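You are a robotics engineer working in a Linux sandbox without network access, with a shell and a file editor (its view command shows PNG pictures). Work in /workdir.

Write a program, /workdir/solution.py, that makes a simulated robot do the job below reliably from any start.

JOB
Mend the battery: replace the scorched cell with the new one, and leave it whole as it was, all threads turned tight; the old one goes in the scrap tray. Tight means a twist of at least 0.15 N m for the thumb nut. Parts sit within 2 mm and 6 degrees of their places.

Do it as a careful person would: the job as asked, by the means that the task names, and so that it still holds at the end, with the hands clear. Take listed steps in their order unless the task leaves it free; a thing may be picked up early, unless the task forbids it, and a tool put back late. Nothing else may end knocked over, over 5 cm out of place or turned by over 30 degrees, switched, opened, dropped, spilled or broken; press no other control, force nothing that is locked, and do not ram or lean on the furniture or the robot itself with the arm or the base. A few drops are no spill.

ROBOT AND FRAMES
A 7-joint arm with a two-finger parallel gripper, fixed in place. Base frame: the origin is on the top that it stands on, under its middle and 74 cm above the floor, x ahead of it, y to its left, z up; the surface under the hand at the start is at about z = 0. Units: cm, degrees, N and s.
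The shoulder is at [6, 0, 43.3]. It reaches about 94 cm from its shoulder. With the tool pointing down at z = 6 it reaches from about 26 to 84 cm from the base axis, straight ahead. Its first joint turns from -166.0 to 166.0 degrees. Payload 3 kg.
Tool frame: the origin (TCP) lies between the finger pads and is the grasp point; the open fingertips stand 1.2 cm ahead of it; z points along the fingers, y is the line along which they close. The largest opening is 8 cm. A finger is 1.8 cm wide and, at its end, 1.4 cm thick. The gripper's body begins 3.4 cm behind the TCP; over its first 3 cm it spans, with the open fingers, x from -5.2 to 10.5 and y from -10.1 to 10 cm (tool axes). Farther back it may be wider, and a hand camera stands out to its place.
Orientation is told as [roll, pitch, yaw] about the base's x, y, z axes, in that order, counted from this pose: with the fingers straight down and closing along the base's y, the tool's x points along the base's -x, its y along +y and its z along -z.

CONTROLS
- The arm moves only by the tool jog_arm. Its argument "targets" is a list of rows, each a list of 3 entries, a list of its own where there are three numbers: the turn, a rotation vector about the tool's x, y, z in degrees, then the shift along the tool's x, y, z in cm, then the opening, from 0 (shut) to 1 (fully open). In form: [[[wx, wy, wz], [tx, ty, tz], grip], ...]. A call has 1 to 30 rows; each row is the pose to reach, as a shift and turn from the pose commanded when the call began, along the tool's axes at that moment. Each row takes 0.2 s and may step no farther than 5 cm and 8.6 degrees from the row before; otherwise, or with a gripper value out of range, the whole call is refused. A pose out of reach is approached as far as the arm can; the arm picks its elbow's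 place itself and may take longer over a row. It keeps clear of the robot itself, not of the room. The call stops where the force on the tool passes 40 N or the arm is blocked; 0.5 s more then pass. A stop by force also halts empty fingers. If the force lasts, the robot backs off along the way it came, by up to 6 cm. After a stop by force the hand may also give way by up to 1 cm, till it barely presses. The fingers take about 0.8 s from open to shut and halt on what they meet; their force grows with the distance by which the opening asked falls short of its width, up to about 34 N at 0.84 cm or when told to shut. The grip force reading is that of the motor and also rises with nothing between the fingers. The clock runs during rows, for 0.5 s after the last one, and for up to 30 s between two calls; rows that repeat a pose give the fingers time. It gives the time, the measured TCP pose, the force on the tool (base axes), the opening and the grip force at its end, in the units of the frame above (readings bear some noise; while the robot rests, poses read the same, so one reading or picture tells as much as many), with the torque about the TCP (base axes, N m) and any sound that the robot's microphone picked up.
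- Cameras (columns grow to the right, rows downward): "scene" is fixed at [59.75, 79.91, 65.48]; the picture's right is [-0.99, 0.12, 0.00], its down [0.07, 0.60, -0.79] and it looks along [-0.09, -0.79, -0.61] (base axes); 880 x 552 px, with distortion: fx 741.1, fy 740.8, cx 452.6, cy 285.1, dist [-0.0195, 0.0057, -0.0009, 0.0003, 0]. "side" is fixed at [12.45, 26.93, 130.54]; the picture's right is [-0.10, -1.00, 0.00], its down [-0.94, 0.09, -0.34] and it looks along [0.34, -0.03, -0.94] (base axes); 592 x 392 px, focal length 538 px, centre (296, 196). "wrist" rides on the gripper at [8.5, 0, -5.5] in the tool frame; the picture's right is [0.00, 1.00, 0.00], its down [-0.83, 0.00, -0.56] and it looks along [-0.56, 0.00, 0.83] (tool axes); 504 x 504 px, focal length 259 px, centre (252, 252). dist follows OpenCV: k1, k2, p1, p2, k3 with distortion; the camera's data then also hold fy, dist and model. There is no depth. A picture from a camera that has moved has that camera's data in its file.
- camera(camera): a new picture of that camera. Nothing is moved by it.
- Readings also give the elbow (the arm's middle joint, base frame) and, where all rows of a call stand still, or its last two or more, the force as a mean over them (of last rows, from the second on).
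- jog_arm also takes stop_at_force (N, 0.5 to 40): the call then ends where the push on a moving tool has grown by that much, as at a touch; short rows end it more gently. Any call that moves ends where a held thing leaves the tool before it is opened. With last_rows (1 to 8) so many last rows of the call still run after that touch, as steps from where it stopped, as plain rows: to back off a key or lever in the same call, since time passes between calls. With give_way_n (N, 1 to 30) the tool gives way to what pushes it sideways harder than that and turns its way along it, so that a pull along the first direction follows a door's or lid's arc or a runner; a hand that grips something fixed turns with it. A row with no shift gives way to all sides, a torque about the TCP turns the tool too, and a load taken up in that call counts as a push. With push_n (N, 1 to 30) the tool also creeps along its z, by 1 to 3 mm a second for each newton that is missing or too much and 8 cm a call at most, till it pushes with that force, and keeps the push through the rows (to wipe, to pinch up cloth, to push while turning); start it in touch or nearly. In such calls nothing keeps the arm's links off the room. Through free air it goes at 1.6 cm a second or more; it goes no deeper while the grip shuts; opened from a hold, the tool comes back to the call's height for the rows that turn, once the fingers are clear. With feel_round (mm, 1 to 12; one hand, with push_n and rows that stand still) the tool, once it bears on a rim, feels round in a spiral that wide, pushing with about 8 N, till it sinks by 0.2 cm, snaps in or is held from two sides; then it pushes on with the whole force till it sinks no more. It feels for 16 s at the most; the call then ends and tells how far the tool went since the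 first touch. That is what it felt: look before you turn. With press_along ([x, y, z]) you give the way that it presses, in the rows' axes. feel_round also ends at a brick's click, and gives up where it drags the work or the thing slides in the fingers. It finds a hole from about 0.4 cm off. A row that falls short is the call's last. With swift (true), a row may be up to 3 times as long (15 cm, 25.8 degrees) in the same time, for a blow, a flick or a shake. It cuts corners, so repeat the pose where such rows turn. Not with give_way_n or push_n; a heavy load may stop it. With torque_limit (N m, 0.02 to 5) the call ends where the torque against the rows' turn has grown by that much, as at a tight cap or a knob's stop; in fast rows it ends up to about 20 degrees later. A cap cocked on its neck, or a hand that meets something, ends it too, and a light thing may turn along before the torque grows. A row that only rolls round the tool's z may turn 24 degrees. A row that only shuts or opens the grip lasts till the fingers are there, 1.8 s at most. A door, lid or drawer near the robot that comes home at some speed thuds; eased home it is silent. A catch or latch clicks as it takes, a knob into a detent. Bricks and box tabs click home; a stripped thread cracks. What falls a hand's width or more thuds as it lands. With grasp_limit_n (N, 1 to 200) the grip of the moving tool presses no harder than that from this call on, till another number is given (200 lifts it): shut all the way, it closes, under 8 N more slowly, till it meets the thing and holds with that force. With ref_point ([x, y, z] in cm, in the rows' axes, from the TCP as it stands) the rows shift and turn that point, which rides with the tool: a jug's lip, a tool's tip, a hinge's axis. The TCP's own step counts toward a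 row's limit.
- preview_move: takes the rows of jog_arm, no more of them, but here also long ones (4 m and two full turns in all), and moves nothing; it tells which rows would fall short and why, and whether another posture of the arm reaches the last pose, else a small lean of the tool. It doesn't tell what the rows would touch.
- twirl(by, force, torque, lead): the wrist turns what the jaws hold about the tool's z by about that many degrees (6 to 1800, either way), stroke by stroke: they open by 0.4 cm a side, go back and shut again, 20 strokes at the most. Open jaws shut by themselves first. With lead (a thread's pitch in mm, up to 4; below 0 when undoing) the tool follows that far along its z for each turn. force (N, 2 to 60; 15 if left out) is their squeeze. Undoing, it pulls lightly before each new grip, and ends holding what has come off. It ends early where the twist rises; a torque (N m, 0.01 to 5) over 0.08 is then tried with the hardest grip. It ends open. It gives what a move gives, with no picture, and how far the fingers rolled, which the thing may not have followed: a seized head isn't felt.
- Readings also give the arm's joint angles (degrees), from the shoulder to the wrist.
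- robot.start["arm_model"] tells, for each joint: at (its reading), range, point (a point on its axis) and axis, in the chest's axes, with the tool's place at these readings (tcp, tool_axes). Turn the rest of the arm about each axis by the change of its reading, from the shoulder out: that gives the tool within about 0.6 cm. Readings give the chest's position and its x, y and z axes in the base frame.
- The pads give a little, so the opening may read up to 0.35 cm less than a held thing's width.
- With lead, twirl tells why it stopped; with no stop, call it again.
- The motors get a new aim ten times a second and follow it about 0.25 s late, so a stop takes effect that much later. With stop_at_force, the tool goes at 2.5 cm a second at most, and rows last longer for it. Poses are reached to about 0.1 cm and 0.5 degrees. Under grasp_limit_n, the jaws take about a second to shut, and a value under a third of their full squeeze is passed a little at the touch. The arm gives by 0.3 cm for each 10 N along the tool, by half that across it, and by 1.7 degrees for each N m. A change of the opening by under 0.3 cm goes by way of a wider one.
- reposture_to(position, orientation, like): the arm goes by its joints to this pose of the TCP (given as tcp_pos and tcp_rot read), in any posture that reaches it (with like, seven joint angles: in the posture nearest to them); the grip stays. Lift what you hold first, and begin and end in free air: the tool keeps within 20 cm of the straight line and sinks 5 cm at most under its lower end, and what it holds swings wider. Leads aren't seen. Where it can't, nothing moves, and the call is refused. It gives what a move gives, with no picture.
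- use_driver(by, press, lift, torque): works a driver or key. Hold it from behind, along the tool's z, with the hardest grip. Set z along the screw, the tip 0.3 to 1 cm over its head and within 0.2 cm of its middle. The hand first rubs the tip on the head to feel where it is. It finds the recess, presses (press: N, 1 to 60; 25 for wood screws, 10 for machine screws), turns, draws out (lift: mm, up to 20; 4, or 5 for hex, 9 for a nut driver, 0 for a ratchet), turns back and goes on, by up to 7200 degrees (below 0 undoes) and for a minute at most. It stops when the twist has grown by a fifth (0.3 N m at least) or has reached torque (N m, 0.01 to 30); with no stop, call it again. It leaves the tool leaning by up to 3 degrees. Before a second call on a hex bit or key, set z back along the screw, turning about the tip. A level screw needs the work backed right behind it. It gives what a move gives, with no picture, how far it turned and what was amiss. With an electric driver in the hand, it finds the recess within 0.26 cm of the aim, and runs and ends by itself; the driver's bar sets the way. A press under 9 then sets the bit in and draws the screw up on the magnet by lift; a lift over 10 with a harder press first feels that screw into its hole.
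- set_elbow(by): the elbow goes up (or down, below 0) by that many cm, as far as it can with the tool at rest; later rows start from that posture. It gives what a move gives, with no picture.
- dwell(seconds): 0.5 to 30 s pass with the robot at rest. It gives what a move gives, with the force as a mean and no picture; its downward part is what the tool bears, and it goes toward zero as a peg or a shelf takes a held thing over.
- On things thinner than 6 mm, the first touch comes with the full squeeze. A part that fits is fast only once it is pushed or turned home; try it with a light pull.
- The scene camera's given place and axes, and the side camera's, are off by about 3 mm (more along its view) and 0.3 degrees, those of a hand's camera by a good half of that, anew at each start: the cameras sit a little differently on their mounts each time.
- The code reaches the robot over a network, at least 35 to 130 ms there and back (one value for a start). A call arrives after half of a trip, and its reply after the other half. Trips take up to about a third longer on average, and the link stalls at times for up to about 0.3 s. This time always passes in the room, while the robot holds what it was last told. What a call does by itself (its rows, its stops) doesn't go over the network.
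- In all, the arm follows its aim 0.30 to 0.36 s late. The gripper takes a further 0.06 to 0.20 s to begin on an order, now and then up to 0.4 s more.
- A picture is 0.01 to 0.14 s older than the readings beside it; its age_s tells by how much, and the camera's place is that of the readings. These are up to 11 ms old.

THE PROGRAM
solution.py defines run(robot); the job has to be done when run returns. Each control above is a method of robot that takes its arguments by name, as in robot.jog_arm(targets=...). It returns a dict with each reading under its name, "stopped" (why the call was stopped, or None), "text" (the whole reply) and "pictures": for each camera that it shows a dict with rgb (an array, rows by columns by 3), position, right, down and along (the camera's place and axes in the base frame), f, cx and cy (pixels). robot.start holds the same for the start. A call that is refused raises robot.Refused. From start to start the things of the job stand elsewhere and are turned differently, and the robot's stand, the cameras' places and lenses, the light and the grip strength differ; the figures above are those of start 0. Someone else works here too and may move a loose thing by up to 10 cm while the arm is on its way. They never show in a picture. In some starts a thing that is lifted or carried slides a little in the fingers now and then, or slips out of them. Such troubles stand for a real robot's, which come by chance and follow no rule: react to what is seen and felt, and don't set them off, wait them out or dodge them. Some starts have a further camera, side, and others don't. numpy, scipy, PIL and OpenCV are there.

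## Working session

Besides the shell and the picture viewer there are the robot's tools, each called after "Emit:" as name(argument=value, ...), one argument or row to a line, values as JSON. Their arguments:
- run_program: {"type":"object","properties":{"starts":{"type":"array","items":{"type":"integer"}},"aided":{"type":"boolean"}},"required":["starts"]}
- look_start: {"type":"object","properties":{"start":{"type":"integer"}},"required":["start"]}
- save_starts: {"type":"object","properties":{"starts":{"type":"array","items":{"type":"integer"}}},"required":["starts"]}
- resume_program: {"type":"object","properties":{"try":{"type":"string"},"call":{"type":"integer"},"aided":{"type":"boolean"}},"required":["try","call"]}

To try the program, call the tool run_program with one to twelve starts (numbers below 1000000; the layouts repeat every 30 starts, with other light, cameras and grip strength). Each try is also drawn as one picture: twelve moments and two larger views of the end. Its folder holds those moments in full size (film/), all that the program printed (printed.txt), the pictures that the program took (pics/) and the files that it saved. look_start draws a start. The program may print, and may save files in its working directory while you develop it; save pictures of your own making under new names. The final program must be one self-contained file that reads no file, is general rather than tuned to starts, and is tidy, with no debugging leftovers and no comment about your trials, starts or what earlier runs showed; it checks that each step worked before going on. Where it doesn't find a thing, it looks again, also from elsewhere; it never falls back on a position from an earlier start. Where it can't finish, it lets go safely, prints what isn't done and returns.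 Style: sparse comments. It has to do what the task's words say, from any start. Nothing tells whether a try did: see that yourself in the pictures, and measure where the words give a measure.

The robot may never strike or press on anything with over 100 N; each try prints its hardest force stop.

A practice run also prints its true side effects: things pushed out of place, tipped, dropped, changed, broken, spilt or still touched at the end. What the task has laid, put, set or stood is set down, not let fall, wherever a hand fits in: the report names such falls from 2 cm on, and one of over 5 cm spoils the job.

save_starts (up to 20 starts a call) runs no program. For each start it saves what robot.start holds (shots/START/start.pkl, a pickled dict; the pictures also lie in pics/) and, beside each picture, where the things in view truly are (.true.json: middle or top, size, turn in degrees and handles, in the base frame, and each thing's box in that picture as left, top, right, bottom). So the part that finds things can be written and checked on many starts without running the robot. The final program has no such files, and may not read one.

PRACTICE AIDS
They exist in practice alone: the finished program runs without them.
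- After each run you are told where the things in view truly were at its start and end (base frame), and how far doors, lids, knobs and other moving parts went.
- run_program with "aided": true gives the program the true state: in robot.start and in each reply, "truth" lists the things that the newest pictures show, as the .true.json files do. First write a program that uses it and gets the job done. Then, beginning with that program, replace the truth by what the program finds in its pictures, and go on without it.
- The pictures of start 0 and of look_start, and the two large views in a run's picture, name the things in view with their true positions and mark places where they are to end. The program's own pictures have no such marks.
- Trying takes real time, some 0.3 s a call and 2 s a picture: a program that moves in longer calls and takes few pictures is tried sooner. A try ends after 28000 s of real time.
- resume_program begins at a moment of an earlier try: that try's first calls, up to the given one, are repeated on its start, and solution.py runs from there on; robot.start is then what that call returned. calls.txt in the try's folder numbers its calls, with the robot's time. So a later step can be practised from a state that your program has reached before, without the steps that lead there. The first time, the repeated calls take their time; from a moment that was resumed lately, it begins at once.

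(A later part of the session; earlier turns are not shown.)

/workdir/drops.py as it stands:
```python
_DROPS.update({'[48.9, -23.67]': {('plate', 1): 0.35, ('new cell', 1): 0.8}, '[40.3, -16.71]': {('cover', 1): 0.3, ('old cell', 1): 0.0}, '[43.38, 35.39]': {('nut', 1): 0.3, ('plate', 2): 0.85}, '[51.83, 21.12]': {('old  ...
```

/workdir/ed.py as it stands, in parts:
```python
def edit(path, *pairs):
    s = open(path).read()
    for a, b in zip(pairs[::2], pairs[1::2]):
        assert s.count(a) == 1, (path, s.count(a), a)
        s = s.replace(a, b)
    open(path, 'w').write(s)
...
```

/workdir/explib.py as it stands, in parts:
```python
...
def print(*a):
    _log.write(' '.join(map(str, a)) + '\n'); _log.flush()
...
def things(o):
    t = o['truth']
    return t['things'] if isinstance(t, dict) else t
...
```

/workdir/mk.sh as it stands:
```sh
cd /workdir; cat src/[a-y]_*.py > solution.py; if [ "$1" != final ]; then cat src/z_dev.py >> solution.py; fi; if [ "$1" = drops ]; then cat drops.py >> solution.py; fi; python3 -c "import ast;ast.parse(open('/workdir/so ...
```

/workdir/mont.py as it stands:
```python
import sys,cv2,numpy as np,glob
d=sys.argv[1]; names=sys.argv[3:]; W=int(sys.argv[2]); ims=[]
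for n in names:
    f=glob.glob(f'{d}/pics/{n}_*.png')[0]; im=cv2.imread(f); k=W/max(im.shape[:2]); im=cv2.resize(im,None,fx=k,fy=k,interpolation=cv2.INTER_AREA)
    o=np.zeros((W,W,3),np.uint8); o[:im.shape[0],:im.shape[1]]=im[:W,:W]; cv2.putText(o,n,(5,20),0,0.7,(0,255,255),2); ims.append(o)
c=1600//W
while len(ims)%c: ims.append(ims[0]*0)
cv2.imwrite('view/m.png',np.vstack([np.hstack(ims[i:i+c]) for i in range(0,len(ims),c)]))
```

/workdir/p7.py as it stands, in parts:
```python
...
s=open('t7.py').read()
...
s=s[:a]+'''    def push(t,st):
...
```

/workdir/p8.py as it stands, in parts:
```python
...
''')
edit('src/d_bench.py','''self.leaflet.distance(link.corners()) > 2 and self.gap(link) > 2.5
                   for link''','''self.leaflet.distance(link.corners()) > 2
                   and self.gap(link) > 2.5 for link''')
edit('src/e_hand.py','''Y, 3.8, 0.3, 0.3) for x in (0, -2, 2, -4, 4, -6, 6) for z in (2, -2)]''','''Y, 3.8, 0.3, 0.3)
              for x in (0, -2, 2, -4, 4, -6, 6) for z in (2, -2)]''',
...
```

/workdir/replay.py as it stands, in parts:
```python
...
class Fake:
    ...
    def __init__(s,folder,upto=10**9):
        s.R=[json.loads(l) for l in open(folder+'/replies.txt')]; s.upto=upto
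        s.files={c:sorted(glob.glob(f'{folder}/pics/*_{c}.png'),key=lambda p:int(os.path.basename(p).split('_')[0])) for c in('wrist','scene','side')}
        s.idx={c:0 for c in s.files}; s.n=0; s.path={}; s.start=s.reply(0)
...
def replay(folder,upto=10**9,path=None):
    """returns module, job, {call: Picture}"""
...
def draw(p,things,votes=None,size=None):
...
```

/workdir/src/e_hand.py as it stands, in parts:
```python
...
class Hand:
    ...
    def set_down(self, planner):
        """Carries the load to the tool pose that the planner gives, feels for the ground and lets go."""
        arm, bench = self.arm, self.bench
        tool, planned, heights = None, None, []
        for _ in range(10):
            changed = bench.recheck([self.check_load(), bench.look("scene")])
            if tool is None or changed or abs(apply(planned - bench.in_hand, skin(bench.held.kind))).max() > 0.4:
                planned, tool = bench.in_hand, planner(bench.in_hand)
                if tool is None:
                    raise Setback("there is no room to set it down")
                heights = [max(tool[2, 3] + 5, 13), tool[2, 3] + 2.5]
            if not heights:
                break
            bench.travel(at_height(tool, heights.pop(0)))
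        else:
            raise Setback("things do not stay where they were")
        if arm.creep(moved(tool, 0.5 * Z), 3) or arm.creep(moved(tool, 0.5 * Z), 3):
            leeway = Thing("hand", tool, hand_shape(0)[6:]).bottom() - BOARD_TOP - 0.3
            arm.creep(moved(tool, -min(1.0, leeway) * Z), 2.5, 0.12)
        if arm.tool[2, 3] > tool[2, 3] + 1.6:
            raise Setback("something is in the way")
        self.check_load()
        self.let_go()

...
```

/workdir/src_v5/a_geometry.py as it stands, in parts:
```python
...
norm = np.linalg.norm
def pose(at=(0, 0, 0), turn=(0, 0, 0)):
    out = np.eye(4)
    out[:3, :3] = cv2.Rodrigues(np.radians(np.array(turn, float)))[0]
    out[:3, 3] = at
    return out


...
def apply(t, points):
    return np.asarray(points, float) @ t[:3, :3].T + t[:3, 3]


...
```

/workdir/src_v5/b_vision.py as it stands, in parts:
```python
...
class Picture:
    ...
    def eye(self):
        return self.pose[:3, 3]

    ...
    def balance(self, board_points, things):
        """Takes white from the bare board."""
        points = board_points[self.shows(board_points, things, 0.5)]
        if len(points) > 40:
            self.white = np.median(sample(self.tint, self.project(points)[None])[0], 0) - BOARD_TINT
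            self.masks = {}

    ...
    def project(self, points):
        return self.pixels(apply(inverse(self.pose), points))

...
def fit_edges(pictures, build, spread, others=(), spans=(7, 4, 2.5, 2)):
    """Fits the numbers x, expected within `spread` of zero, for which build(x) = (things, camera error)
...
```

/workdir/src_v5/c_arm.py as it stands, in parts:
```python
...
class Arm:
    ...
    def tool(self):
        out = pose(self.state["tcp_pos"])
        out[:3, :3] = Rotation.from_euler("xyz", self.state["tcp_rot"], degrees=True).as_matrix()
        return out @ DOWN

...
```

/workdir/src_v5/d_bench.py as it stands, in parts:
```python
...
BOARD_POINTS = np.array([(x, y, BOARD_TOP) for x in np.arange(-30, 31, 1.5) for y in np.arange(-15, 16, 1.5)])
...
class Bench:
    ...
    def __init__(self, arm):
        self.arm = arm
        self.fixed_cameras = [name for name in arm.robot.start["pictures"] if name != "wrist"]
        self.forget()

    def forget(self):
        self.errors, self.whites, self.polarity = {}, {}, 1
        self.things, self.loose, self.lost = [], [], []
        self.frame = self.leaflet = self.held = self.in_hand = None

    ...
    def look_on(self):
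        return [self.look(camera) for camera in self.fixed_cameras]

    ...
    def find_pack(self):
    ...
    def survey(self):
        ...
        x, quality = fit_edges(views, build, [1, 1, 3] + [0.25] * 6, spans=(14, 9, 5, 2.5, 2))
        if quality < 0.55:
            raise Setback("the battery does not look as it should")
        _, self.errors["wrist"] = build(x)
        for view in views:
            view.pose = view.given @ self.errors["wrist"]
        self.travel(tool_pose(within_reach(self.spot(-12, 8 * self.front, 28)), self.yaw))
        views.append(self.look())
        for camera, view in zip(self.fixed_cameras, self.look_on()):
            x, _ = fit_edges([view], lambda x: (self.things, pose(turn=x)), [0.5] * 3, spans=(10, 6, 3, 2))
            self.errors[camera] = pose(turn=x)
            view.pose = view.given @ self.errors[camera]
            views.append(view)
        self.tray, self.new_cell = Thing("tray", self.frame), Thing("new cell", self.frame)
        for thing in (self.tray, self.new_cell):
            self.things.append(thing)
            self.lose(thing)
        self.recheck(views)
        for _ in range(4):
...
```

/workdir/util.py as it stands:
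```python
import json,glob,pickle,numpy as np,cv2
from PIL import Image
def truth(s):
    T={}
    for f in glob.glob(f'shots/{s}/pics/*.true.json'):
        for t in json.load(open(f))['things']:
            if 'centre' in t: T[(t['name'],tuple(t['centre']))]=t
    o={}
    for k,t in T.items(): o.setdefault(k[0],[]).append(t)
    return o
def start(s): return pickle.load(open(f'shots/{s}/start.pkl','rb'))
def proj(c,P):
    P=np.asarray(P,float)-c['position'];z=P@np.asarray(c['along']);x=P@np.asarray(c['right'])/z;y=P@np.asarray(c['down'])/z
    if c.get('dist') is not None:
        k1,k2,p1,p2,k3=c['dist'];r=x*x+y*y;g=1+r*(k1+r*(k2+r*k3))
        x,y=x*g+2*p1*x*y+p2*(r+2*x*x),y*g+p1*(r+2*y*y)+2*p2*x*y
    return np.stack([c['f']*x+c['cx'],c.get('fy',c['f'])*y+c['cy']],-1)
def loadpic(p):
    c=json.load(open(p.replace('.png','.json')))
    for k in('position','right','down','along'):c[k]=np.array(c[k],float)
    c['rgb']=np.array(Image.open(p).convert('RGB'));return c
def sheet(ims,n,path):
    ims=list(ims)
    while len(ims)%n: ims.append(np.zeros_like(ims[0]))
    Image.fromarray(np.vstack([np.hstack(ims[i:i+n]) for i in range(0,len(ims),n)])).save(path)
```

View /workdir/view/m.png

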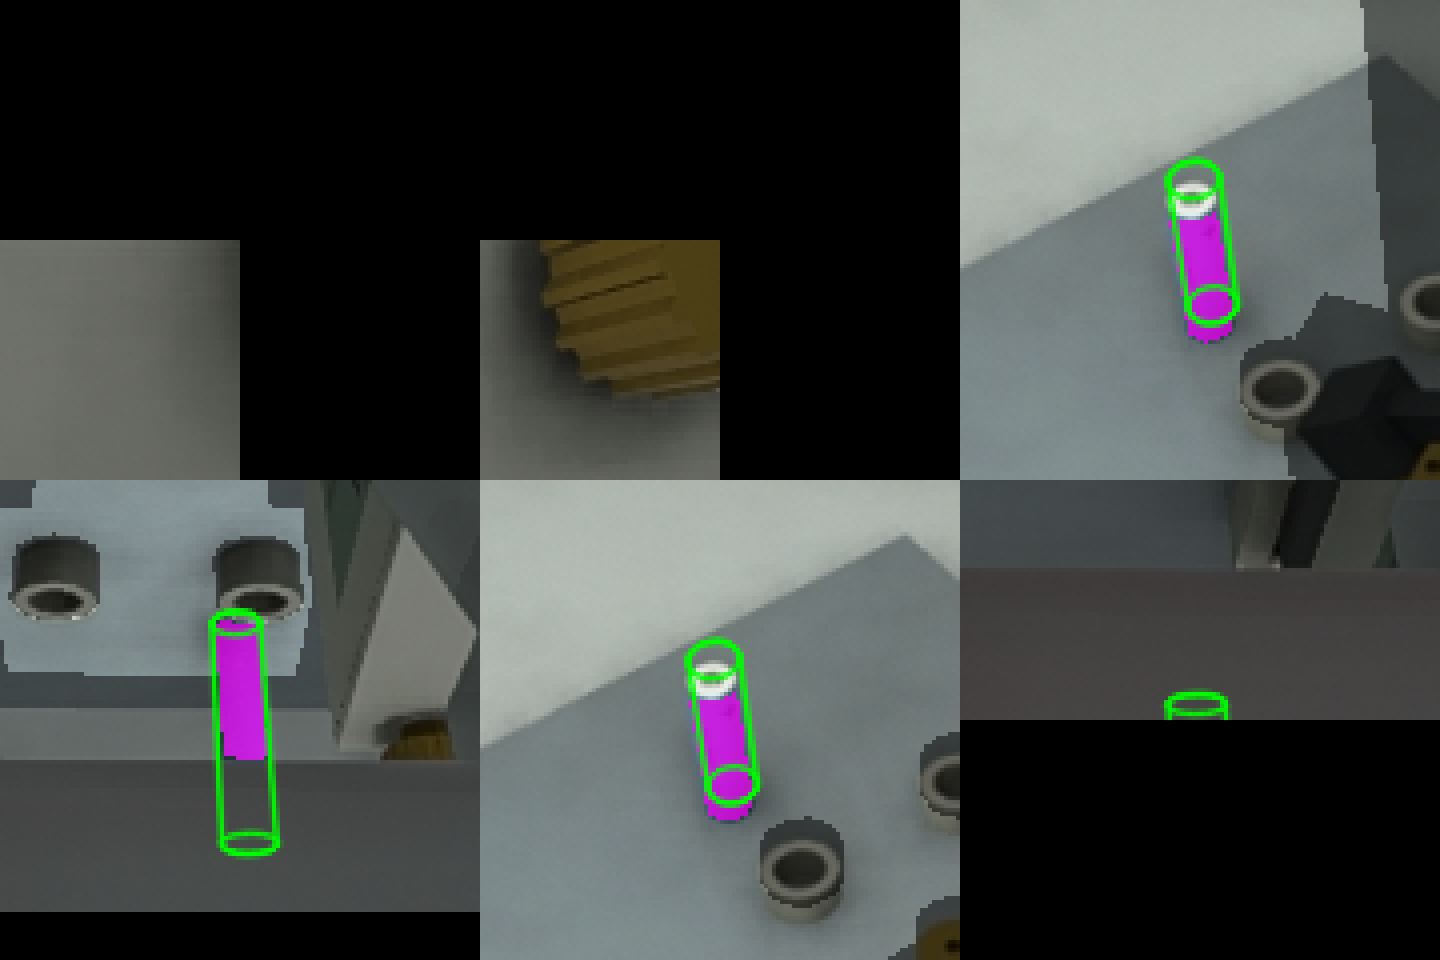

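```bash
cd /workdir && cat > t16.py <<'E'
from replay import *
m,J,P=replay('runs/029_start279',40)
b=J.bench; ims=[]
for k in (3,37):
    p=P[k]; 
    for spans in ((10,6,3,2),):
        p.pose=p.given
        x,q=m.fit_edges([p],lambda x:(b.things[:5],m.pose(turn=x)),[.5]*3,spans=spans); print(k,x,q)
    for e in (np.eye(4),m.pose(turn=x)):
        p.pose=p.given@e
        im=draw(p,b.things+p.screens); c=p.project(b.cover.at).astype(int)
        ims.append(cv2.resize(im[c[1]-130:c[1]+130,c[0]-130:c[0]+130],(700,700),interpolation=cv2.INTER_CUBIC))
cv2.imwrite('view/m.png',np.vstack([np.hstack(ims[:2]),np.hstack(ims[2:])])[...,::-1])
E
python3 t16.py; grep -h "# survey" runs/02[3-7]*/log.txt | sed "s/.*'scene'/scene/" | sed 's/array//g; s/(\[0., 0., 0.\]), //g' | cut -c1-120 | head -70
```

```text
3 [-0.1   0.35 -0.02] 0.9383259911894273
37 [-0.49  0.34 -0.05] 0.5897435897435898
scene: (([0.2 , 0.2 , 0.23])), 'side': (([ 0.  , -0.26, -0.03]))} cpu 3.5
scene: (([ 0.04,  0.08, -0.01])), 'side': (([-0.07, -0.19, -0.12]))} cpu 3.1
scene: (([-0.42,  0.13, -0.02])), 'side': (([-0.14,  0.1 ,  0.01]))} cpu 3.3
scene: (([ 0.36,  0.02, -0.1 ])), 'side': (([0., 0., 0.]))} cpu 3.0
scene: (([ 0.04, -0.2 , -0.01])), 'side': (([0., 0., 0.]))} cpu 3.4
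scene: (([ 0.4 , -0.05, -0.12])), 'side': (([-0.11,  0.04,  0.11]))} cpu 3.1
scene: (([ 0.25, -0.1 ,  0.06])), 'side': (([0., 0., 0.]))} cpu 3.0
scene: (([ 0.17, -0.18, -0.04])), 'side': (([-0.01,  0.05,  0.08]))} cpu 3.0
scene: (([ 0.02, -0.38, -0.05])), 'side': (([ 0.06,  0.  , -0.  ]))} cpu 3.4
scene: (([ 0.03,  0.21, -0.13])), 'side': (([-0.09,  0.16,  0.04]))} cpu 3.4
```

View /workdir/view/m.png

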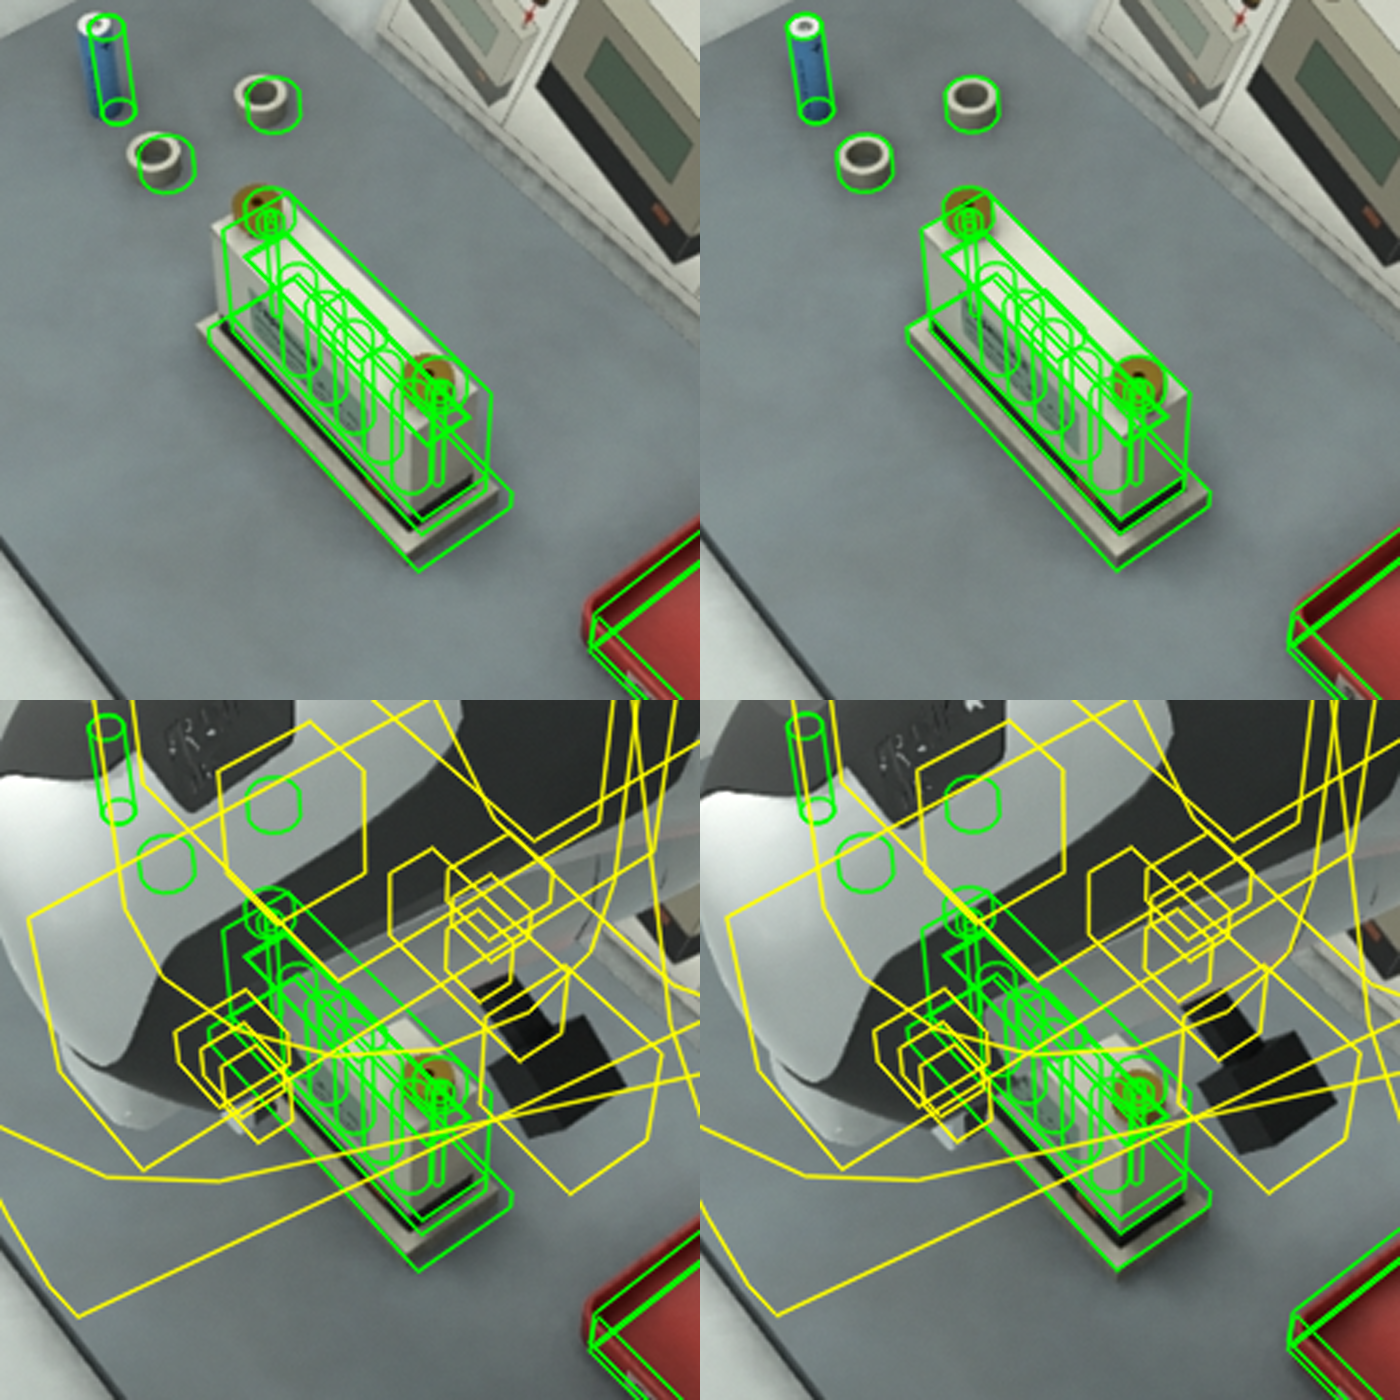

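```bash
cd /workdir && python3 - <<'E'
from ed import *
edit('src/d_bench.py',
'''        self.forget()
        rough = self.find_pack()
''','''        self.forget()
        first_views = self.look_on()
        rough = self.find_pack()
''',
'''        for camera, view in zip(self.fixed_cameras, self.look_on()):
            x, _ = fit_edges([view], lambda x: (self.things, pose(turn=x)), [0.5] * 3, spans=(10, 6, 3, 2))
''','''        for camera, first, view in zip(self.fixed_cameras, first_views, self.look_on()):
            first.balance(apply(self.frame, BOARD_POINTS), self.things)
            x, _ = fit_edges([first, view], lambda x: (self.things, pose(turn=x)), [0.5] * 3, spans=(10, 6, 3, 2))
''')
edit('src/e_hand.py',
'''                heights = [max(tool[2, 3] + 5, 13), tool[2, 3] + 2.5]
''','''                heights = [max(tool[2, 3] + 5, 13), tool[2, 3] + 2.5]
                if norm((tool - arm.aim)[:2, 3]) < 1.5:
                    del heights[0]
''')
E
cat > cidx.py <<'E'
import sys,glob,os
d=sys.argv[1]; a,b=int(sys.argv[2]),int(sys.argv[3])
calls=[l.split() for l in open(d+'/calls.txt')]
pics=sorted([os.path.basename(p)[:-4] for p in glob.glob(d+'/pics/*.png') if not os.path.basename(p).startswith('000')],key=lambda s:int(s.split('_')[0]))
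it=iter(pics); out=[]
for c in calls:
    n=next(it) if c[3]=='camera' else c[3]
    if a<=int(c[0])<=b: out.append(f'{c[0]}@{c[1]}:{n}')
print(' '.join(out))
E
python3 cidx.py runs/028_start153 396 425; python3 cidx.py runs/028_start248 405 434; python3 cidx.py runs/028_start315 89 118
```

```text
396@1100.1:jog_arm 397@1100.2:420_wrist 398@1100.4:421_scene 399@1102.0:jog_arm 400@1104.0:jog_arm 401@1104.3:424_wrist 402@1106.0:jog_arm 403@1107.9:jog_arm 404@1109.5:jog_arm 405@1110.7:jog_arm 406@1111.8:jog_arm 407@1111.9:430_wrist 408@1113.5:jog_arm 409@1113.7:432_wrist 410@1116.9:jog_arm 411@1120.5:dwell 412@1122.5:jog_arm 413@1124.0:jog_arm 414@1126.0:jog_arm 415@1127.9:jog_arm 416@1128.0:439_wrist 417@1128.2:440_scene 418@1128.3:441_side 419@1131.9:jog_arm 420@1134.3:jog_arm 421@1134.4:444_wrist 422@1138.2:jog_arm 423@1138.3:446_wrist 424@1142.2:jog_arm 425@1143.5:set_elbow
405@1074.1:428_wrist 406@1078.1:jog_arm 407@1078.2:430_wrist 408@1078.2:431_scene 409@1079.8:jog_arm 410@1081.8:jog_arm 411@1081.8:434_wrist 412@1083.5:jog_arm 413@1085.4:jog_arm 414@1086.9:jog_arm 415@1088.0:jog_arm 416@1088.1:439_wrist 417@1089.6:jog_arm 418@1089.7:441_wrist 419@1092.7:jog_arm 420@1096.3:dwell 421@1097.0:jog_arm 422@1098.7:jog_arm 423@1100.9:jog_arm 424@1104.2:jog_arm 425@1104.2:448_wrist 426@1104.3:449_scene 427@1104.4:450_side 428@1108.0:jog_arm 429@1110.3:jog_arm 430@1110.3:453_wrist 431@1112.2:jog_arm 432@1115.8:jog_arm 433@1115.9:456_wrist 434@1119.7:jog_arm
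89@478.2:twirl 90@478.2:107_wrist 91@479.8:jog_arm 92@479.9:109_wrist 93@480.4:110_scene 94@483.0:jog_arm 95@488.1:jog_arm 96@490.5:jog_arm 97@492.0:jog_arm 98@492.1:115_wrist 99@492.6:116_scene 100@494.8:jog_arm 101@494.8:118_wrist 102@495.3:119_scene 103@497.1:jog_arm 104@500.7:dwell 105@502.6:jog_arm 106@504.4:jog_arm 107@506.1:jog_arm 108@508.3:jog_arm 109@512.0:jog_arm 110@512.1:127_wrist 111@512.2:128_scene 112@512.2:129_side 113@515.8:jog_arm 114@518.1:jog_arm 115@518.2:132_wrist 116@522.0:jog_arm 117@522.1:134_wrist 118@525.9:jog_arm
```

```bash
cd /workdir && python3 mont.py runs/028_start153 400 424 432 439 440 && cp view/m.png view/a.png && python3 mont.py runs/028_start248 400 434 441 448 449 && cp view/m.png view/b.png && python3 mont.py runs/028_start315 400 115 118 127 128 && python3 -c "
import cv2,numpy as np
cv2.imwrite('view/m.png',np.vstack([cv2.imread('view/%s.png'%n) for n in 'abm']))"
```

```text
(no output)
```

View /workdir/view/m.png

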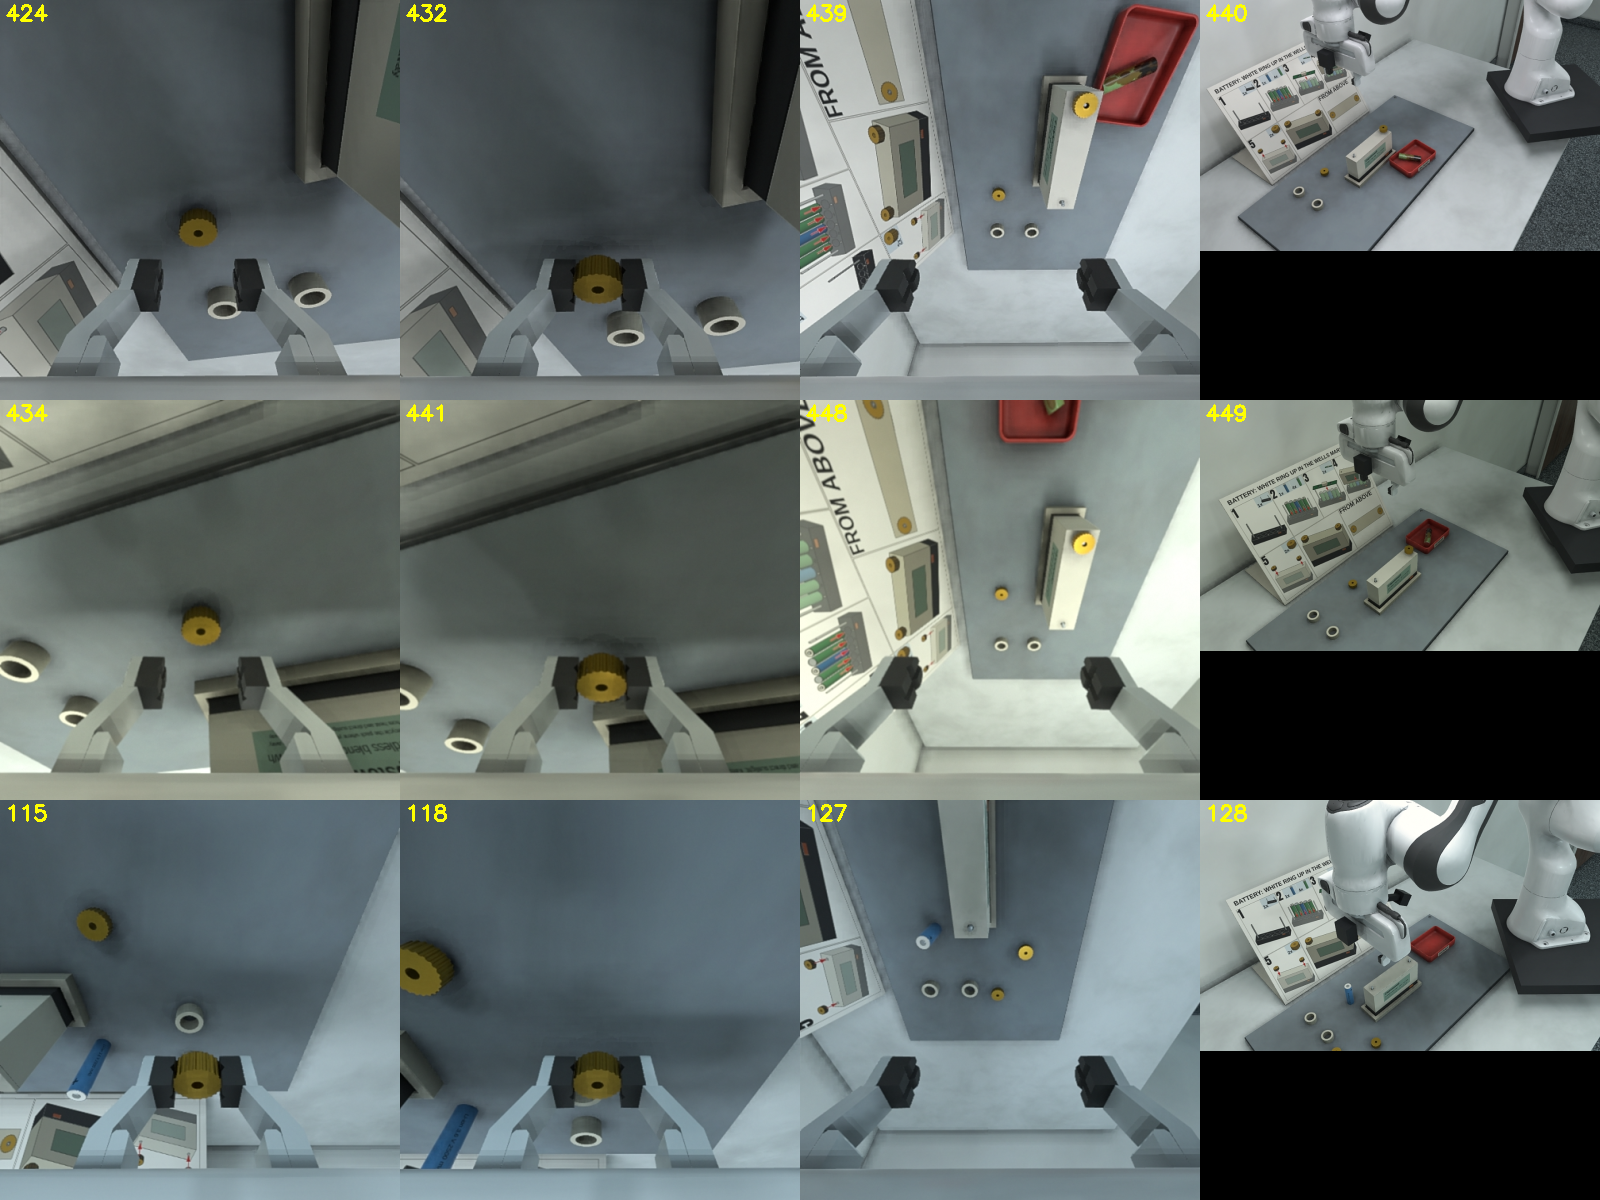

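```bash
cd /workdir && cat > t17.py <<'E'
from replay import *
np.set_printoptions(precision=2,suppress=True)
for d in sorted(glob.glob('runs/02[3-9]_*/replies.txt')):
    d=os.path.dirname(d)
    m,J,P=replay(d,41); b=J.bench
    R=[json.loads(l) for l in open(d+'/replies.txt')]
    for cam in b.fixed_cameras:
        ks=[k for k in P if R[k][1]['camera']==cam][:2]
        if len(ks)<2: continue
        ps=[P[k] for k in ks]
        for p in ps: p.pose=p.given
        ps[0].balance(m.apply(b.frame,m.BOARD_POINTS),b.things[:5])
        print(d[5:],cam,*['%s %.2f'%m.fit_edges(v,lambda x:(b.things[:5],m.pose(turn=x)),[.5]*3,spans=(10,6,3,2)) for v in (ps[:1],ps[1:],ps)],flush=True)
E
timeout 550 python3 t17.py
```

```text
023_start22 scene [ 0.   -0.3  -0.11] 0.32 [-0.1  -0.13  0.09] 0.32 [-0.01 -0.28 -0.05] 0.32
026_start25 scene [0.37 0.04 0.23] 0.86 [ 0.44 -0.   -0.1 ] 0.93 [0.37 0.06 0.29] 0.86
027_start36 scene [0.2  0.2  0.25] 0.94 [0.2  0.2  0.23] 0.92 [0.2  0.2  0.25] 0.93
027_start36 side [ 0.02 -0.28 -0.02] 0.88 [ 0.   -0.26 -0.03] 0.92 [ 0.01 -0.27 -0.03] 0.89
027_start37 scene [ 0.4   0.07 -0.04] 0.95 [ 0.04  0.08 -0.01] 0.60 [ 0.4   0.07 -0.03] 0.95
027_start37 side [-0.07 -0.18 -0.09] 0.78 [-0.07 -0.19 -0.12] 0.82 [-0.07 -0.18 -0.14] 0.81
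027_start40 scene [-0.03  0.12 -0.02] 0.94 [-0.42  0.13 -0.02] 0.53 [-0.03  0.12 -0.02] 0.95
027_start40 side [-0.15  0.1   0.  ] 0.85 [-0.14  0.1   0.01] 0.87 [-0.14  0.1   0.01] 0.86
027_start42 scene [ 0.04 -0.2  -0.  ] 0.86 [ 0.04 -0.2  -0.01] 0.89 [ 0.04 -0.2  -0.01] 0.88
027_start42 side [-0.    0.01  0.13] 0.84 [0. 0. 0.] 0.00 [-0.    0.01  0.13] 0.84
027_start43 scene [ 0.4  -0.05 -0.11] 0.96 [ 0.4  -0.05 -0.12] 0.97 [ 0.4  -0.06 -0.13] 0.96
027_start43 side [-0.12  0.04  0.17] 0.85 [-0.11  0.04  0.11] 0.87 [-0.12  0.04  0.22] 0.85
027_start44 scene [ 0.25 -0.1   0.04] 0.93 [ 0.25 -0.1   0.06] 0.94 [ 0.25 -0.1   0.05] 0.93
027_start46 scene [ 0.17 -0.18 -0.06] 0.91 [ 0.17 -0.18 -0.04] 0.93 [ 0.17 -0.18 -0.05] 0.92
027_start46 side [-0.01  0.05  0.03] 0.82 [-0.01  0.05  0.08] 0.83 [-0.01  0.05  0.07] 0.82
027_start52 scene [ 0.02 -0.38 -0.04] 0.95 [ 0.02 -0.38 -0.05] 0.96 [ 0.03 -0.38 -0.05] 0.95
027_start52 side [ 0.07 -0.    0.  ] 0.83 [ 0.06  0.   -0.  ] 0.82 [0.06 0.   0.01] 0.83
027_start59 scene [ 0.03  0.21 -0.1 ] 0.94 [ 0.03  0.21 -0.13] 0.92 [ 0.03  0.21 -0.12] 0.93
029_start279 scene [-0.1   0.35 -0.02] 0.94 [-0.49  0.34 -0.05] 0.59 [-0.1   0.35  0.01] 0.92
029_start279 side [ 0.01  0.   -0.05] 0.93 [ 0.01 -0.   -0.06] 0.94 [ 0.01  0.   -0.07] 0.93
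```

```bash
cd /workdir && bash mk.sh && cat ev.sh
```

```text
for f in "$@"; do echo "== $f"; grep -n -E '!!|SLID|CHANGED|FOUND|NOTSEATED|repos|heard|out of reach.*joint' $f/log.txt | grep -v '^4[0-9]:.*CHANGED' | sed -e 's/ cpu.*//' -e 's/  */ /g' | cut -c1-${W:-170}; done
```

Emit:
run_program(
  starts=[378,409,440,471,503,534,565,596,627,658],
)

```text
start 378: the program ran to its end; ended at 1412 s after 476 calls; force stops 0; side effects: none; picture: runs/030_start378/film.png
truly, at the start (base frame, cm): new cell middle [60.0, 50.5, 4.7], turned 105.0 degrees; pack cover middle [52.7, 32.2, 7.0], turned -135.0 degrees; thumb nut middle [57.1, 36.6, 11.0], turned -135.0 degrees; thumb nut middle [48.3, 27.8, 11.0], turned -135.0 degrees; pack scrap top [41.0, 13.4, 1.8], turned -135.0 degrees; scrap tray middle [41.0, 13.4, 2.7], turned -135.0 degrees; leaflet middle [72.2, 11.4, 13.3], turned -135.0 degrees
truly, at the end (base frame, cm): battery cell middle [55.7, 35.2, 5.1], turned -135.0 degrees; battery cell middle [54.2, 33.7, 5.1], turned -135.0 degrees; new cell middle [52.7, 32.2, 5.1], turned 104.0 degrees; battery cell middle [51.1, 30.7, 5.1], turned -136.0 degrees; battery cell middle [49.6, 29.2, 5.1], turned -136.0 degrees; contact plate middle [52.7, 32.2, 9.0], turned -136.0 degrees; pack cover middle [52.7, 32.1, 7.0], turned -135.0 degrees; thumb nut middle [57.1, 36.5, 11.0], turned -108.0 degrees; thumb nut middle [48.3, 27.8, 11.0], turned -15.0 degrees; scorched cell middle [40.3, 13.0, 2.7], turned -74.0 degrees; pack scrap top [41.0, 13.4, 1.8], turned -135.0 degrees; cell holder middle [52.7, 32.2, 6.3], turned -135.0 degrees; grey work board middle [52.7, 32.2, 1.4], turned -135.0 degrees; scrap tray middle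 [41.0, 13.4, 2.7], turned -135.0 degrees; leaflet middle [72.2, 11.4, 13.3], turned -135.0 degrees
The battery is mended.

start 409: the program ran to its end; ended at 1361 s after 487 calls; force stops 0; side effects: none; picture: runs/030_start409/film.png
truly, at the start (base frame, cm): new cell middle [43.6, 20.2, 4.7], turned 176.0 degrees; pack cover middle [52.7, 18.0, 7.0], turned -135.0 degrees; thumb nut middle [57.1, 22.4, 11.0], turned -135.0 degrees; thumb nut middle [48.3, 13.7, 11.0], turned -135.0 degrees; pack scrap top [41.0, -0.7, 1.8], turned -135.0 degrees; scrap tray middle [41.0, -0.7, 2.7], turned -135.0 degrees; leaflet middle [72.8, -1.0, 13.3], turned -135.0 degrees; cell holder middle [52.7, 18.0, 6.3], turned -135.0 degrees; grey work board middle [52.7, 18.0, 1.4], turned -135.0 degrees
truly, at the end (base frame, cm): battery cell middle [55.7, 21.0, 5.1], turned -135.0 degrees; battery cell middle [54.2, 19.5, 5.1], turned -135.0 degrees; new cell middle [52.6, 18.0, 5.1], turned 145.0 degrees; battery cell middle [51.1, 16.5, 5.1], turned -135.0 degrees; battery cell middle [49.6, 15.0, 5.1], turned -135.0 degrees; contact plate middle [52.7, 18.0, 9.0], turned -135.0 degrees; pack cover middle [52.7, 18.0, 7.0], turned -135.0 degrees; thumb nut middle [57.0, 22.4, 11.0], turned -78.0 degrees; thumb nut middle [48.3, 13.6, 11.0], turned -1.0 degrees; scorched cell middle [41.0, -0.4, 2.7], turned 165.0 degrees; pack scrap top [41.0, -0.7, 1.8], turned -135.0 degrees; cell holder middle [52.6, 18.0, 6.3], turned -135.0 degrees; grey work board middle [52.7, 18.0, 1.4], turned -135.0 degrees; leaflet middle [72.8, -1.0, 13.3], turned -135.0 degrees; scrap tray middle [41.0, -0.7, 2.7], turned -135.0 degrees
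The battery is mended.

start 440: the program ran to its end; ended at 1411 s after 521 calls; force stops 0; side effects: none; picture: runs/030_start440/film.png
truly, at the start (base frame, cm): new cell middle [63.5, 12.3, 4.7], turned 178.0 degrees; pack cover middle [66.8, 25.1, 7.0], turned -135.0 degrees; thumb nut middle [71.2, 29.5, 11.0], turned -135.0 degrees; thumb nut middle [62.4, 20.7, 11.0], turned -135.0 degrees; pack scrap top [55.2, 6.4, 1.8], turned -135.0 degrees; scrap tray middle [55.2, 6.4, 2.7], turned -135.0 degrees
truly, at the end (base frame, cm): contact plate middle [66.8, 25.1, 9.0], turned -136.0 degrees; pack cover middle [66.8, 25.1, 7.0], turned -135.0 degrees; thumb nut middle [71.2, 29.4, 11.0], turned 91.0 degrees; thumb nut middle [62.4, 20.7, 11.0], turned 93.0 degrees; scorched cell middle [55.5, 6.1, 2.7], turned 44.0 degrees; pack scrap top [55.2, 6.4, 1.8], turned -135.0 degrees; cell holder middle [66.8, 25.1, 6.3], turned -135.0 degrees; grey work board middle [66.8, 25.1, 1.4], turned -135.0 degrees; leaflet middle [86.4, 5.3, 13.3], turned -135.0 degrees; scrap tray middle [55.2, 6.4, 2.7], turned -135.0 degrees
The battery is mended.

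start 471: the program ran to its end; ended at 1362 s after 479 calls; force stops 0; side effects: none; picture: runs/030_start471/film.png
truly, at the start (base frame, cm): new cell middle [80.5, 28.1, 4.7], turned -144.0 degrees; pack cover middle [59.8, 18.0, 7.0], turned -135.0 degrees; thumb nut middle [64.1, 22.4, 11.0], turned -135.0 degrees; thumb nut middle [55.4, 13.6, 11.0], turned -135.0 degrees; pack scrap top [48.1, -0.7, 1.8], turned -135.0 degrees; cell holder middle [59.8, 18.0, 6.3], turned -135.0 degrees; grey work board middle [59.8, 18.0, 1.4], turned -135.0 degrees; scrap tray middle [48.1, -0.7, 2.7], turned -135.0 degrees; leaflet middle [79.8, -2.6, 13.3], turned -135.0 degrees
truly, at the end (base frame, cm): battery cell middle [62.8, 21.0, 5.1], turned -136.0 degrees; battery cell middle [61.2, 19.5, 5.1], turned -135.0 degrees; new cell middle [59.7, 17.9, 5.1], turned -145.0 degrees; battery cell middle [58.2, 16.5, 5.1], turned -135.0 degrees; battery cell middle [56.6, 15.0, 5.1], turned -135.0 degrees; contact plate middle [59.8, 18.0, 9.0], turned -135.0 degrees; pack cover middle [59.8, 18.0, 7.0], turned -135.0 degrees; thumb nut middle [64.1, 22.3, 11.0], turned 83.0 degrees; thumb nut middle [55.3, 13.6, 11.0], turned 2.0 degrees; scorched cell middle [47.6, -0.6, 2.7], turned 164.0 degrees; pack scrap top [48.1, -0.7, 1.8], turned -135.0 degrees; cell holder middle [59.7, 18.0, 6.3], turned -135.0 degrees; grey work board middle [59.7, 18.0, 1.4], turned -135.0 degrees; scrap tray middle [48.1, -0.7, 2.7], turned -135.0 degrees; leaflet middle [79.8, -2.6, 13.3], turned -135.0 degrees
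The battery is mended.

start 503: the program ran to its end; ended at 1435 s after 524 calls; force stops 0; side effects: none; picture: runs/030_start503/film.png
truly, at the start (base frame, cm): new cell middle [57.3, 22.9, 4.7], turned -129.0 degrees; pack cover middle [49.1, 21.6, 7.0], turned -135.0 degrees; thumb nut middle [53.5, 26.0, 11.0], turned -135.0 degrees; thumb nut middle [44.8, 17.2, 11.0], turned -135.0 degrees; pack scrap top [37.5, 2.8, 1.8], turned -135.0 degrees; scrap tray middle [37.5, 2.8, 2.7], turned -135.0 degrees; leaflet middle [68.6, 0.9, 13.3], turned -133.0 degrees
truly, at the end (base frame, cm): pack cover middle [49.1, 21.5, 7.0], turned -135.0 degrees; thumb nut middle [53.5, 25.9, 11.0], turned -98.0 degrees; thumb nut middle [44.7, 17.2, 11.0], turned -171.0 degrees; scorched cell middle [36.8, 2.6, 2.7], turned 166.0 degrees; cell holder middle [49.1, 21.5, 6.3], turned -135.0 degrees; grey work board middle [49.1, 21.6, 1.4], turned -135.0 degrees; leaflet middle [68.6, 0.9, 13.3], turned -133.0 degrees; scrap tray middle [37.5, 2.8, 2.7], turned -135.0 degrees
The battery is mended.

start 534: the program ran to its end; ended at 1425 s after 487 calls; force stops 0; side effects: none; picture: runs/030_start534/film.png
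truly, at the start (base frame, cm): new cell middle [58.1, 32.3, 4.7], turned 129.0 degrees; pack cover middle [49.1, 21.6, 7.0], turned -135.0 degrees; thumb nut middle [53.5, 26.0, 11.0], turned -135.0 degrees; thumb nut middle [44.8, 17.2, 11.0], turned -135.0 degrees; pack scrap top [37.5, 2.8, 1.8], turned -135.0 degrees
truly, at the end (base frame, cm): battery cell middle [52.1, 24.6, 5.1], turned -135.0 degrees; battery cell middle [50.6, 23.1, 5.1], turned -135.0 degrees; new cell middle [49.1, 21.6, 5.1], turned 144.0 degrees; battery cell middle [47.6, 20.0, 5.1], turned -135.0 degrees; battery cell middle [46.0, 18.5, 5.1], turned -135.0 degrees; contact plate middle [49.1, 21.6, 9.0], turned -136.0 degrees; pack cover middle [49.2, 21.6, 7.0], turned -136.0 degrees; thumb nut middle [53.5, 25.9, 11.0], turned -22.0 degrees; thumb nut middle [44.7, 17.2, 11.0], turned 71.0 degrees; scorched cell middle [36.7, 2.4, 2.7], turned 166.0 degrees; pack scrap top [37.5, 2.8, 1.8], turned -135.0 degrees; cell holder middle [49.1, 21.5, 6.3], turned -135.0 degrees; grey work board middle [49.1, 21.6, 1.4], turned -135.0 degrees; scrap tray middle [37.5, 2.8, 2.7], turned -135.0 degrees; leaflet middle [72.9, 4.4, 13.3], turned -135.0 degrees
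The battery is mended.

start 565: the program ran to its end; ended at 1386 s after 498 calls; force stops 0; side effects: none; picture: runs/030_start565/film.png
truly, at the start (base frame, cm): new cell middle [66.3, 9.5, 4.7], turned 146.0 degrees; pack cover middle [56.2, 14.5, 7.0], turned -135.0 degrees; thumb nut middle [60.6, 18.9, 11.0], turned -135.0 degrees; thumb nut middle [51.8, 10.1, 11.0], turned -135.0 degrees; pack scrap top [44.5, -4.2, 1.8], turned -135.0 degrees; cell holder middle [56.2, 14.5, 6.3], turned -135.0 degrees; grey work board middle [56.2, 14.5, 1.4], turned -135.0 degrees; scrap tray middle [44.5, -4.2, 2.7], turned -135.0 degrees
truly, at the end (base frame, cm): battery cell middle [59.2, 17.5, 5.1], turned -135.0 degrees; battery cell middle [57.7, 16.0, 5.1], turned -135.0 degrees; new cell middle [56.2, 14.5, 5.1], turned 131.0 degrees; battery cell middle [54.6, 12.9, 5.1], turned -135.0 degrees; battery cell middle [53.1, 11.4, 5.1], turned -135.0 degrees; contact plate middle [56.1, 14.4, 9.0], turned -135.0 degrees; pack cover middle [56.1, 14.5, 7.0], turned -135.0 degrees; thumb nut middle [60.5, 18.8, 11.0], turned -93.0 degrees; thumb nut middle [51.8, 10.1, 11.0], turned -138.0 degrees; scorched cell middle [44.8, -3.5, 2.7], turned -14.0 degrees; pack scrap top [44.5, -4.2, 1.8], turned -135.0 degrees; cell holder middle [56.2, 14.5, 6.3], turned -135.0 degrees; grey work board middle [56.2, 14.5, 1.4], turned -135.0 degrees; scrap tray middle [44.5, -4.2, 2.7], turned -135.0 degrees; leaflet middle [76.4, -6.0, 13.3], turned -135.0 degrees
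The battery is mended.

start 596: the program ran to its end; ended at 1359 s after 465 calls; force stops 0; side effects: none; picture: runs/030_start596/film.png
truly, at the start (base frame, cm): new cell middle [75.7, 35.4, 4.7], turned -71.0 degrees; pack cover middle [66.8, 25.1, 7.0], turned -135.0 degrees; thumb nut middle [71.2, 29.5, 11.0], turned -135.0 degrees; thumb nut middle [62.4, 20.7, 11.0], turned -135.0 degrees; pack scrap top [55.2, 6.4, 1.8], turned -135.0 degrees; scrap tray middle [55.2, 6.4, 2.7], turned -135.0 degrees; cell holder middle [66.8, 25.1, 6.3], turned -135.0 degrees; leaflet middle [86.6, 5.3, 13.3], turned -135.0 degrees; grey work board middle [66.8, 25.1, 1.4], turned -135.0 degrees
truly, at the end (base frame, cm): battery cell middle [69.8, 28.1, 5.1], turned -135.0 degrees; battery cell middle [68.3, 26.6, 5.1], turned -135.0 degrees; new cell middle [66.7, 25.1, 5.1], turned -57.0 degrees; battery cell middle [65.2, 23.6, 5.1], turned -136.0 degrees; battery cell middle [63.7, 22.1, 5.1], turned -135.0 degrees; contact plate middle [66.8, 25.1, 9.0], turned -135.0 degrees; pack cover middle [66.9, 25.1, 7.0], turned -135.0 degrees; thumb nut middle [71.2, 29.4, 11.0], turned 92.0 degrees; thumb nut middle [62.4, 20.7, 11.0], turned -1.0 degrees; scorched cell middle [54.5, 5.7, 2.7], turned -76.0 degrees; pack scrap top [55.1, 6.4, 1.8], turned -135.0 degrees; cell holder middle [66.8, 25.1, 6.3], turned -135.0 degrees; grey work board middle [66.8, 25.1, 1.4], turned -135.0 degrees; leaflet middle [86.6, 5.3, 13.3], turned -135.0 degrees; scrap tray middle [55.1, 6.4, 2.7], turned -135.0 degrees
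The battery is mended.

start 627: the program ran to its end; ended at 1360 s after 473 calls; force stops 0; side effects: none; picture: runs/030_start627/film.png
truly, at the start (base frame, cm): new cell middle [66.8, 33.2, 4.7], turned -117.0 degrees; pack cover middle [52.7, 25.1, 7.0], turned -135.0 degrees; thumb nut middle [57.1, 29.5, 11.0], turned -135.0 degrees; thumb nut middle [48.3, 20.7, 11.0], turned -135.0 degrees; pack scrap top [41.0, 6.4, 1.8], turned -135.0 degrees
truly, at the end (base frame, cm): battery cell middle [55.7, 28.1, 5.1], turned -136.0 degrees; battery cell middle [54.2, 26.6, 5.1], turned -136.0 degrees; new cell middle [52.6, 25.1, 5.1], turned -118.0 degrees; battery cell middle [51.1, 23.6, 5.1], turned -136.0 degrees; battery cell middle [49.6, 22.1, 5.1], turned -136.0 degrees; contact plate middle [52.6, 25.1, 9.0], turned -136.0 degrees; pack cover middle [52.7, 25.1, 7.0], turned -135.0 degrees; thumb nut middle [57.1, 29.4, 11.0], turned 13.0 degrees; thumb nut middle [48.2, 20.7, 11.0], turned 5.0 degrees; scorched cell middle [39.7, 5.7, 2.7], turned -74.0 degrees; pack scrap top [41.0, 6.4, 1.8], turned -135.0 degrees; cell holder middle [52.6, 25.1, 6.3], turned -135.0 degrees; grey work board middle [52.7, 25.1, 1.4], turned -135.0 degrees; leaflet middle [72.4, 4.6, 13.3], turned -136.0 degrees; scrap tray middle [41.0, 6.4, 2.7], turned -135.0 degrees
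The battery is mended.

start 658: the program ran to its end; ended at 1434 s after 535 calls; force stops 0; side effects: none; picture: runs/030_start658/film.png
truly, at the start (base frame, cm): new cell middle [63.1, 14.6, 4.7], turned 23.0 degrees; pack cover middle [56.2, 14.5, 7.0], turned -135.0 degrees; thumb nut middle [60.6, 18.9, 11.0], turned -135.0 degrees; thumb nut middle [51.8, 10.1, 11.0], turned -135.0 degrees; pack scrap top [44.5, -4.2, 1.8], turned -135.0 degrees; scrap tray middle [44.5, -4.2, 2.7], turned -135.0 degrees
truly, at the end (base frame, cm): pack cover middle [56.2, 14.5, 7.0], turned -136.0 degrees; thumb nut middle [60.6, 18.8, 11.0], turned 63.0 degrees; thumb nut middle [51.8, 10.1, 11.0], turned 3.0 degrees; scorched cell middle [45.0, -3.7, 2.7], turned -15.0 degrees; pack scrap top [44.5, -4.2, 1.8], turned -135.0 degrees; cell holder middle [56.2, 14.5, 6.3], turned -135.0 degrees; grey work board middle [56.2, 14.5, 1.4], turned -135.0 degrees; leaflet middle [76.0, -5.3, 13.3], turned -135.0 degrees; scrap tray middle [44.5, -4.2, 2.7], turned -135.0 degrees
The battery is mended.
```

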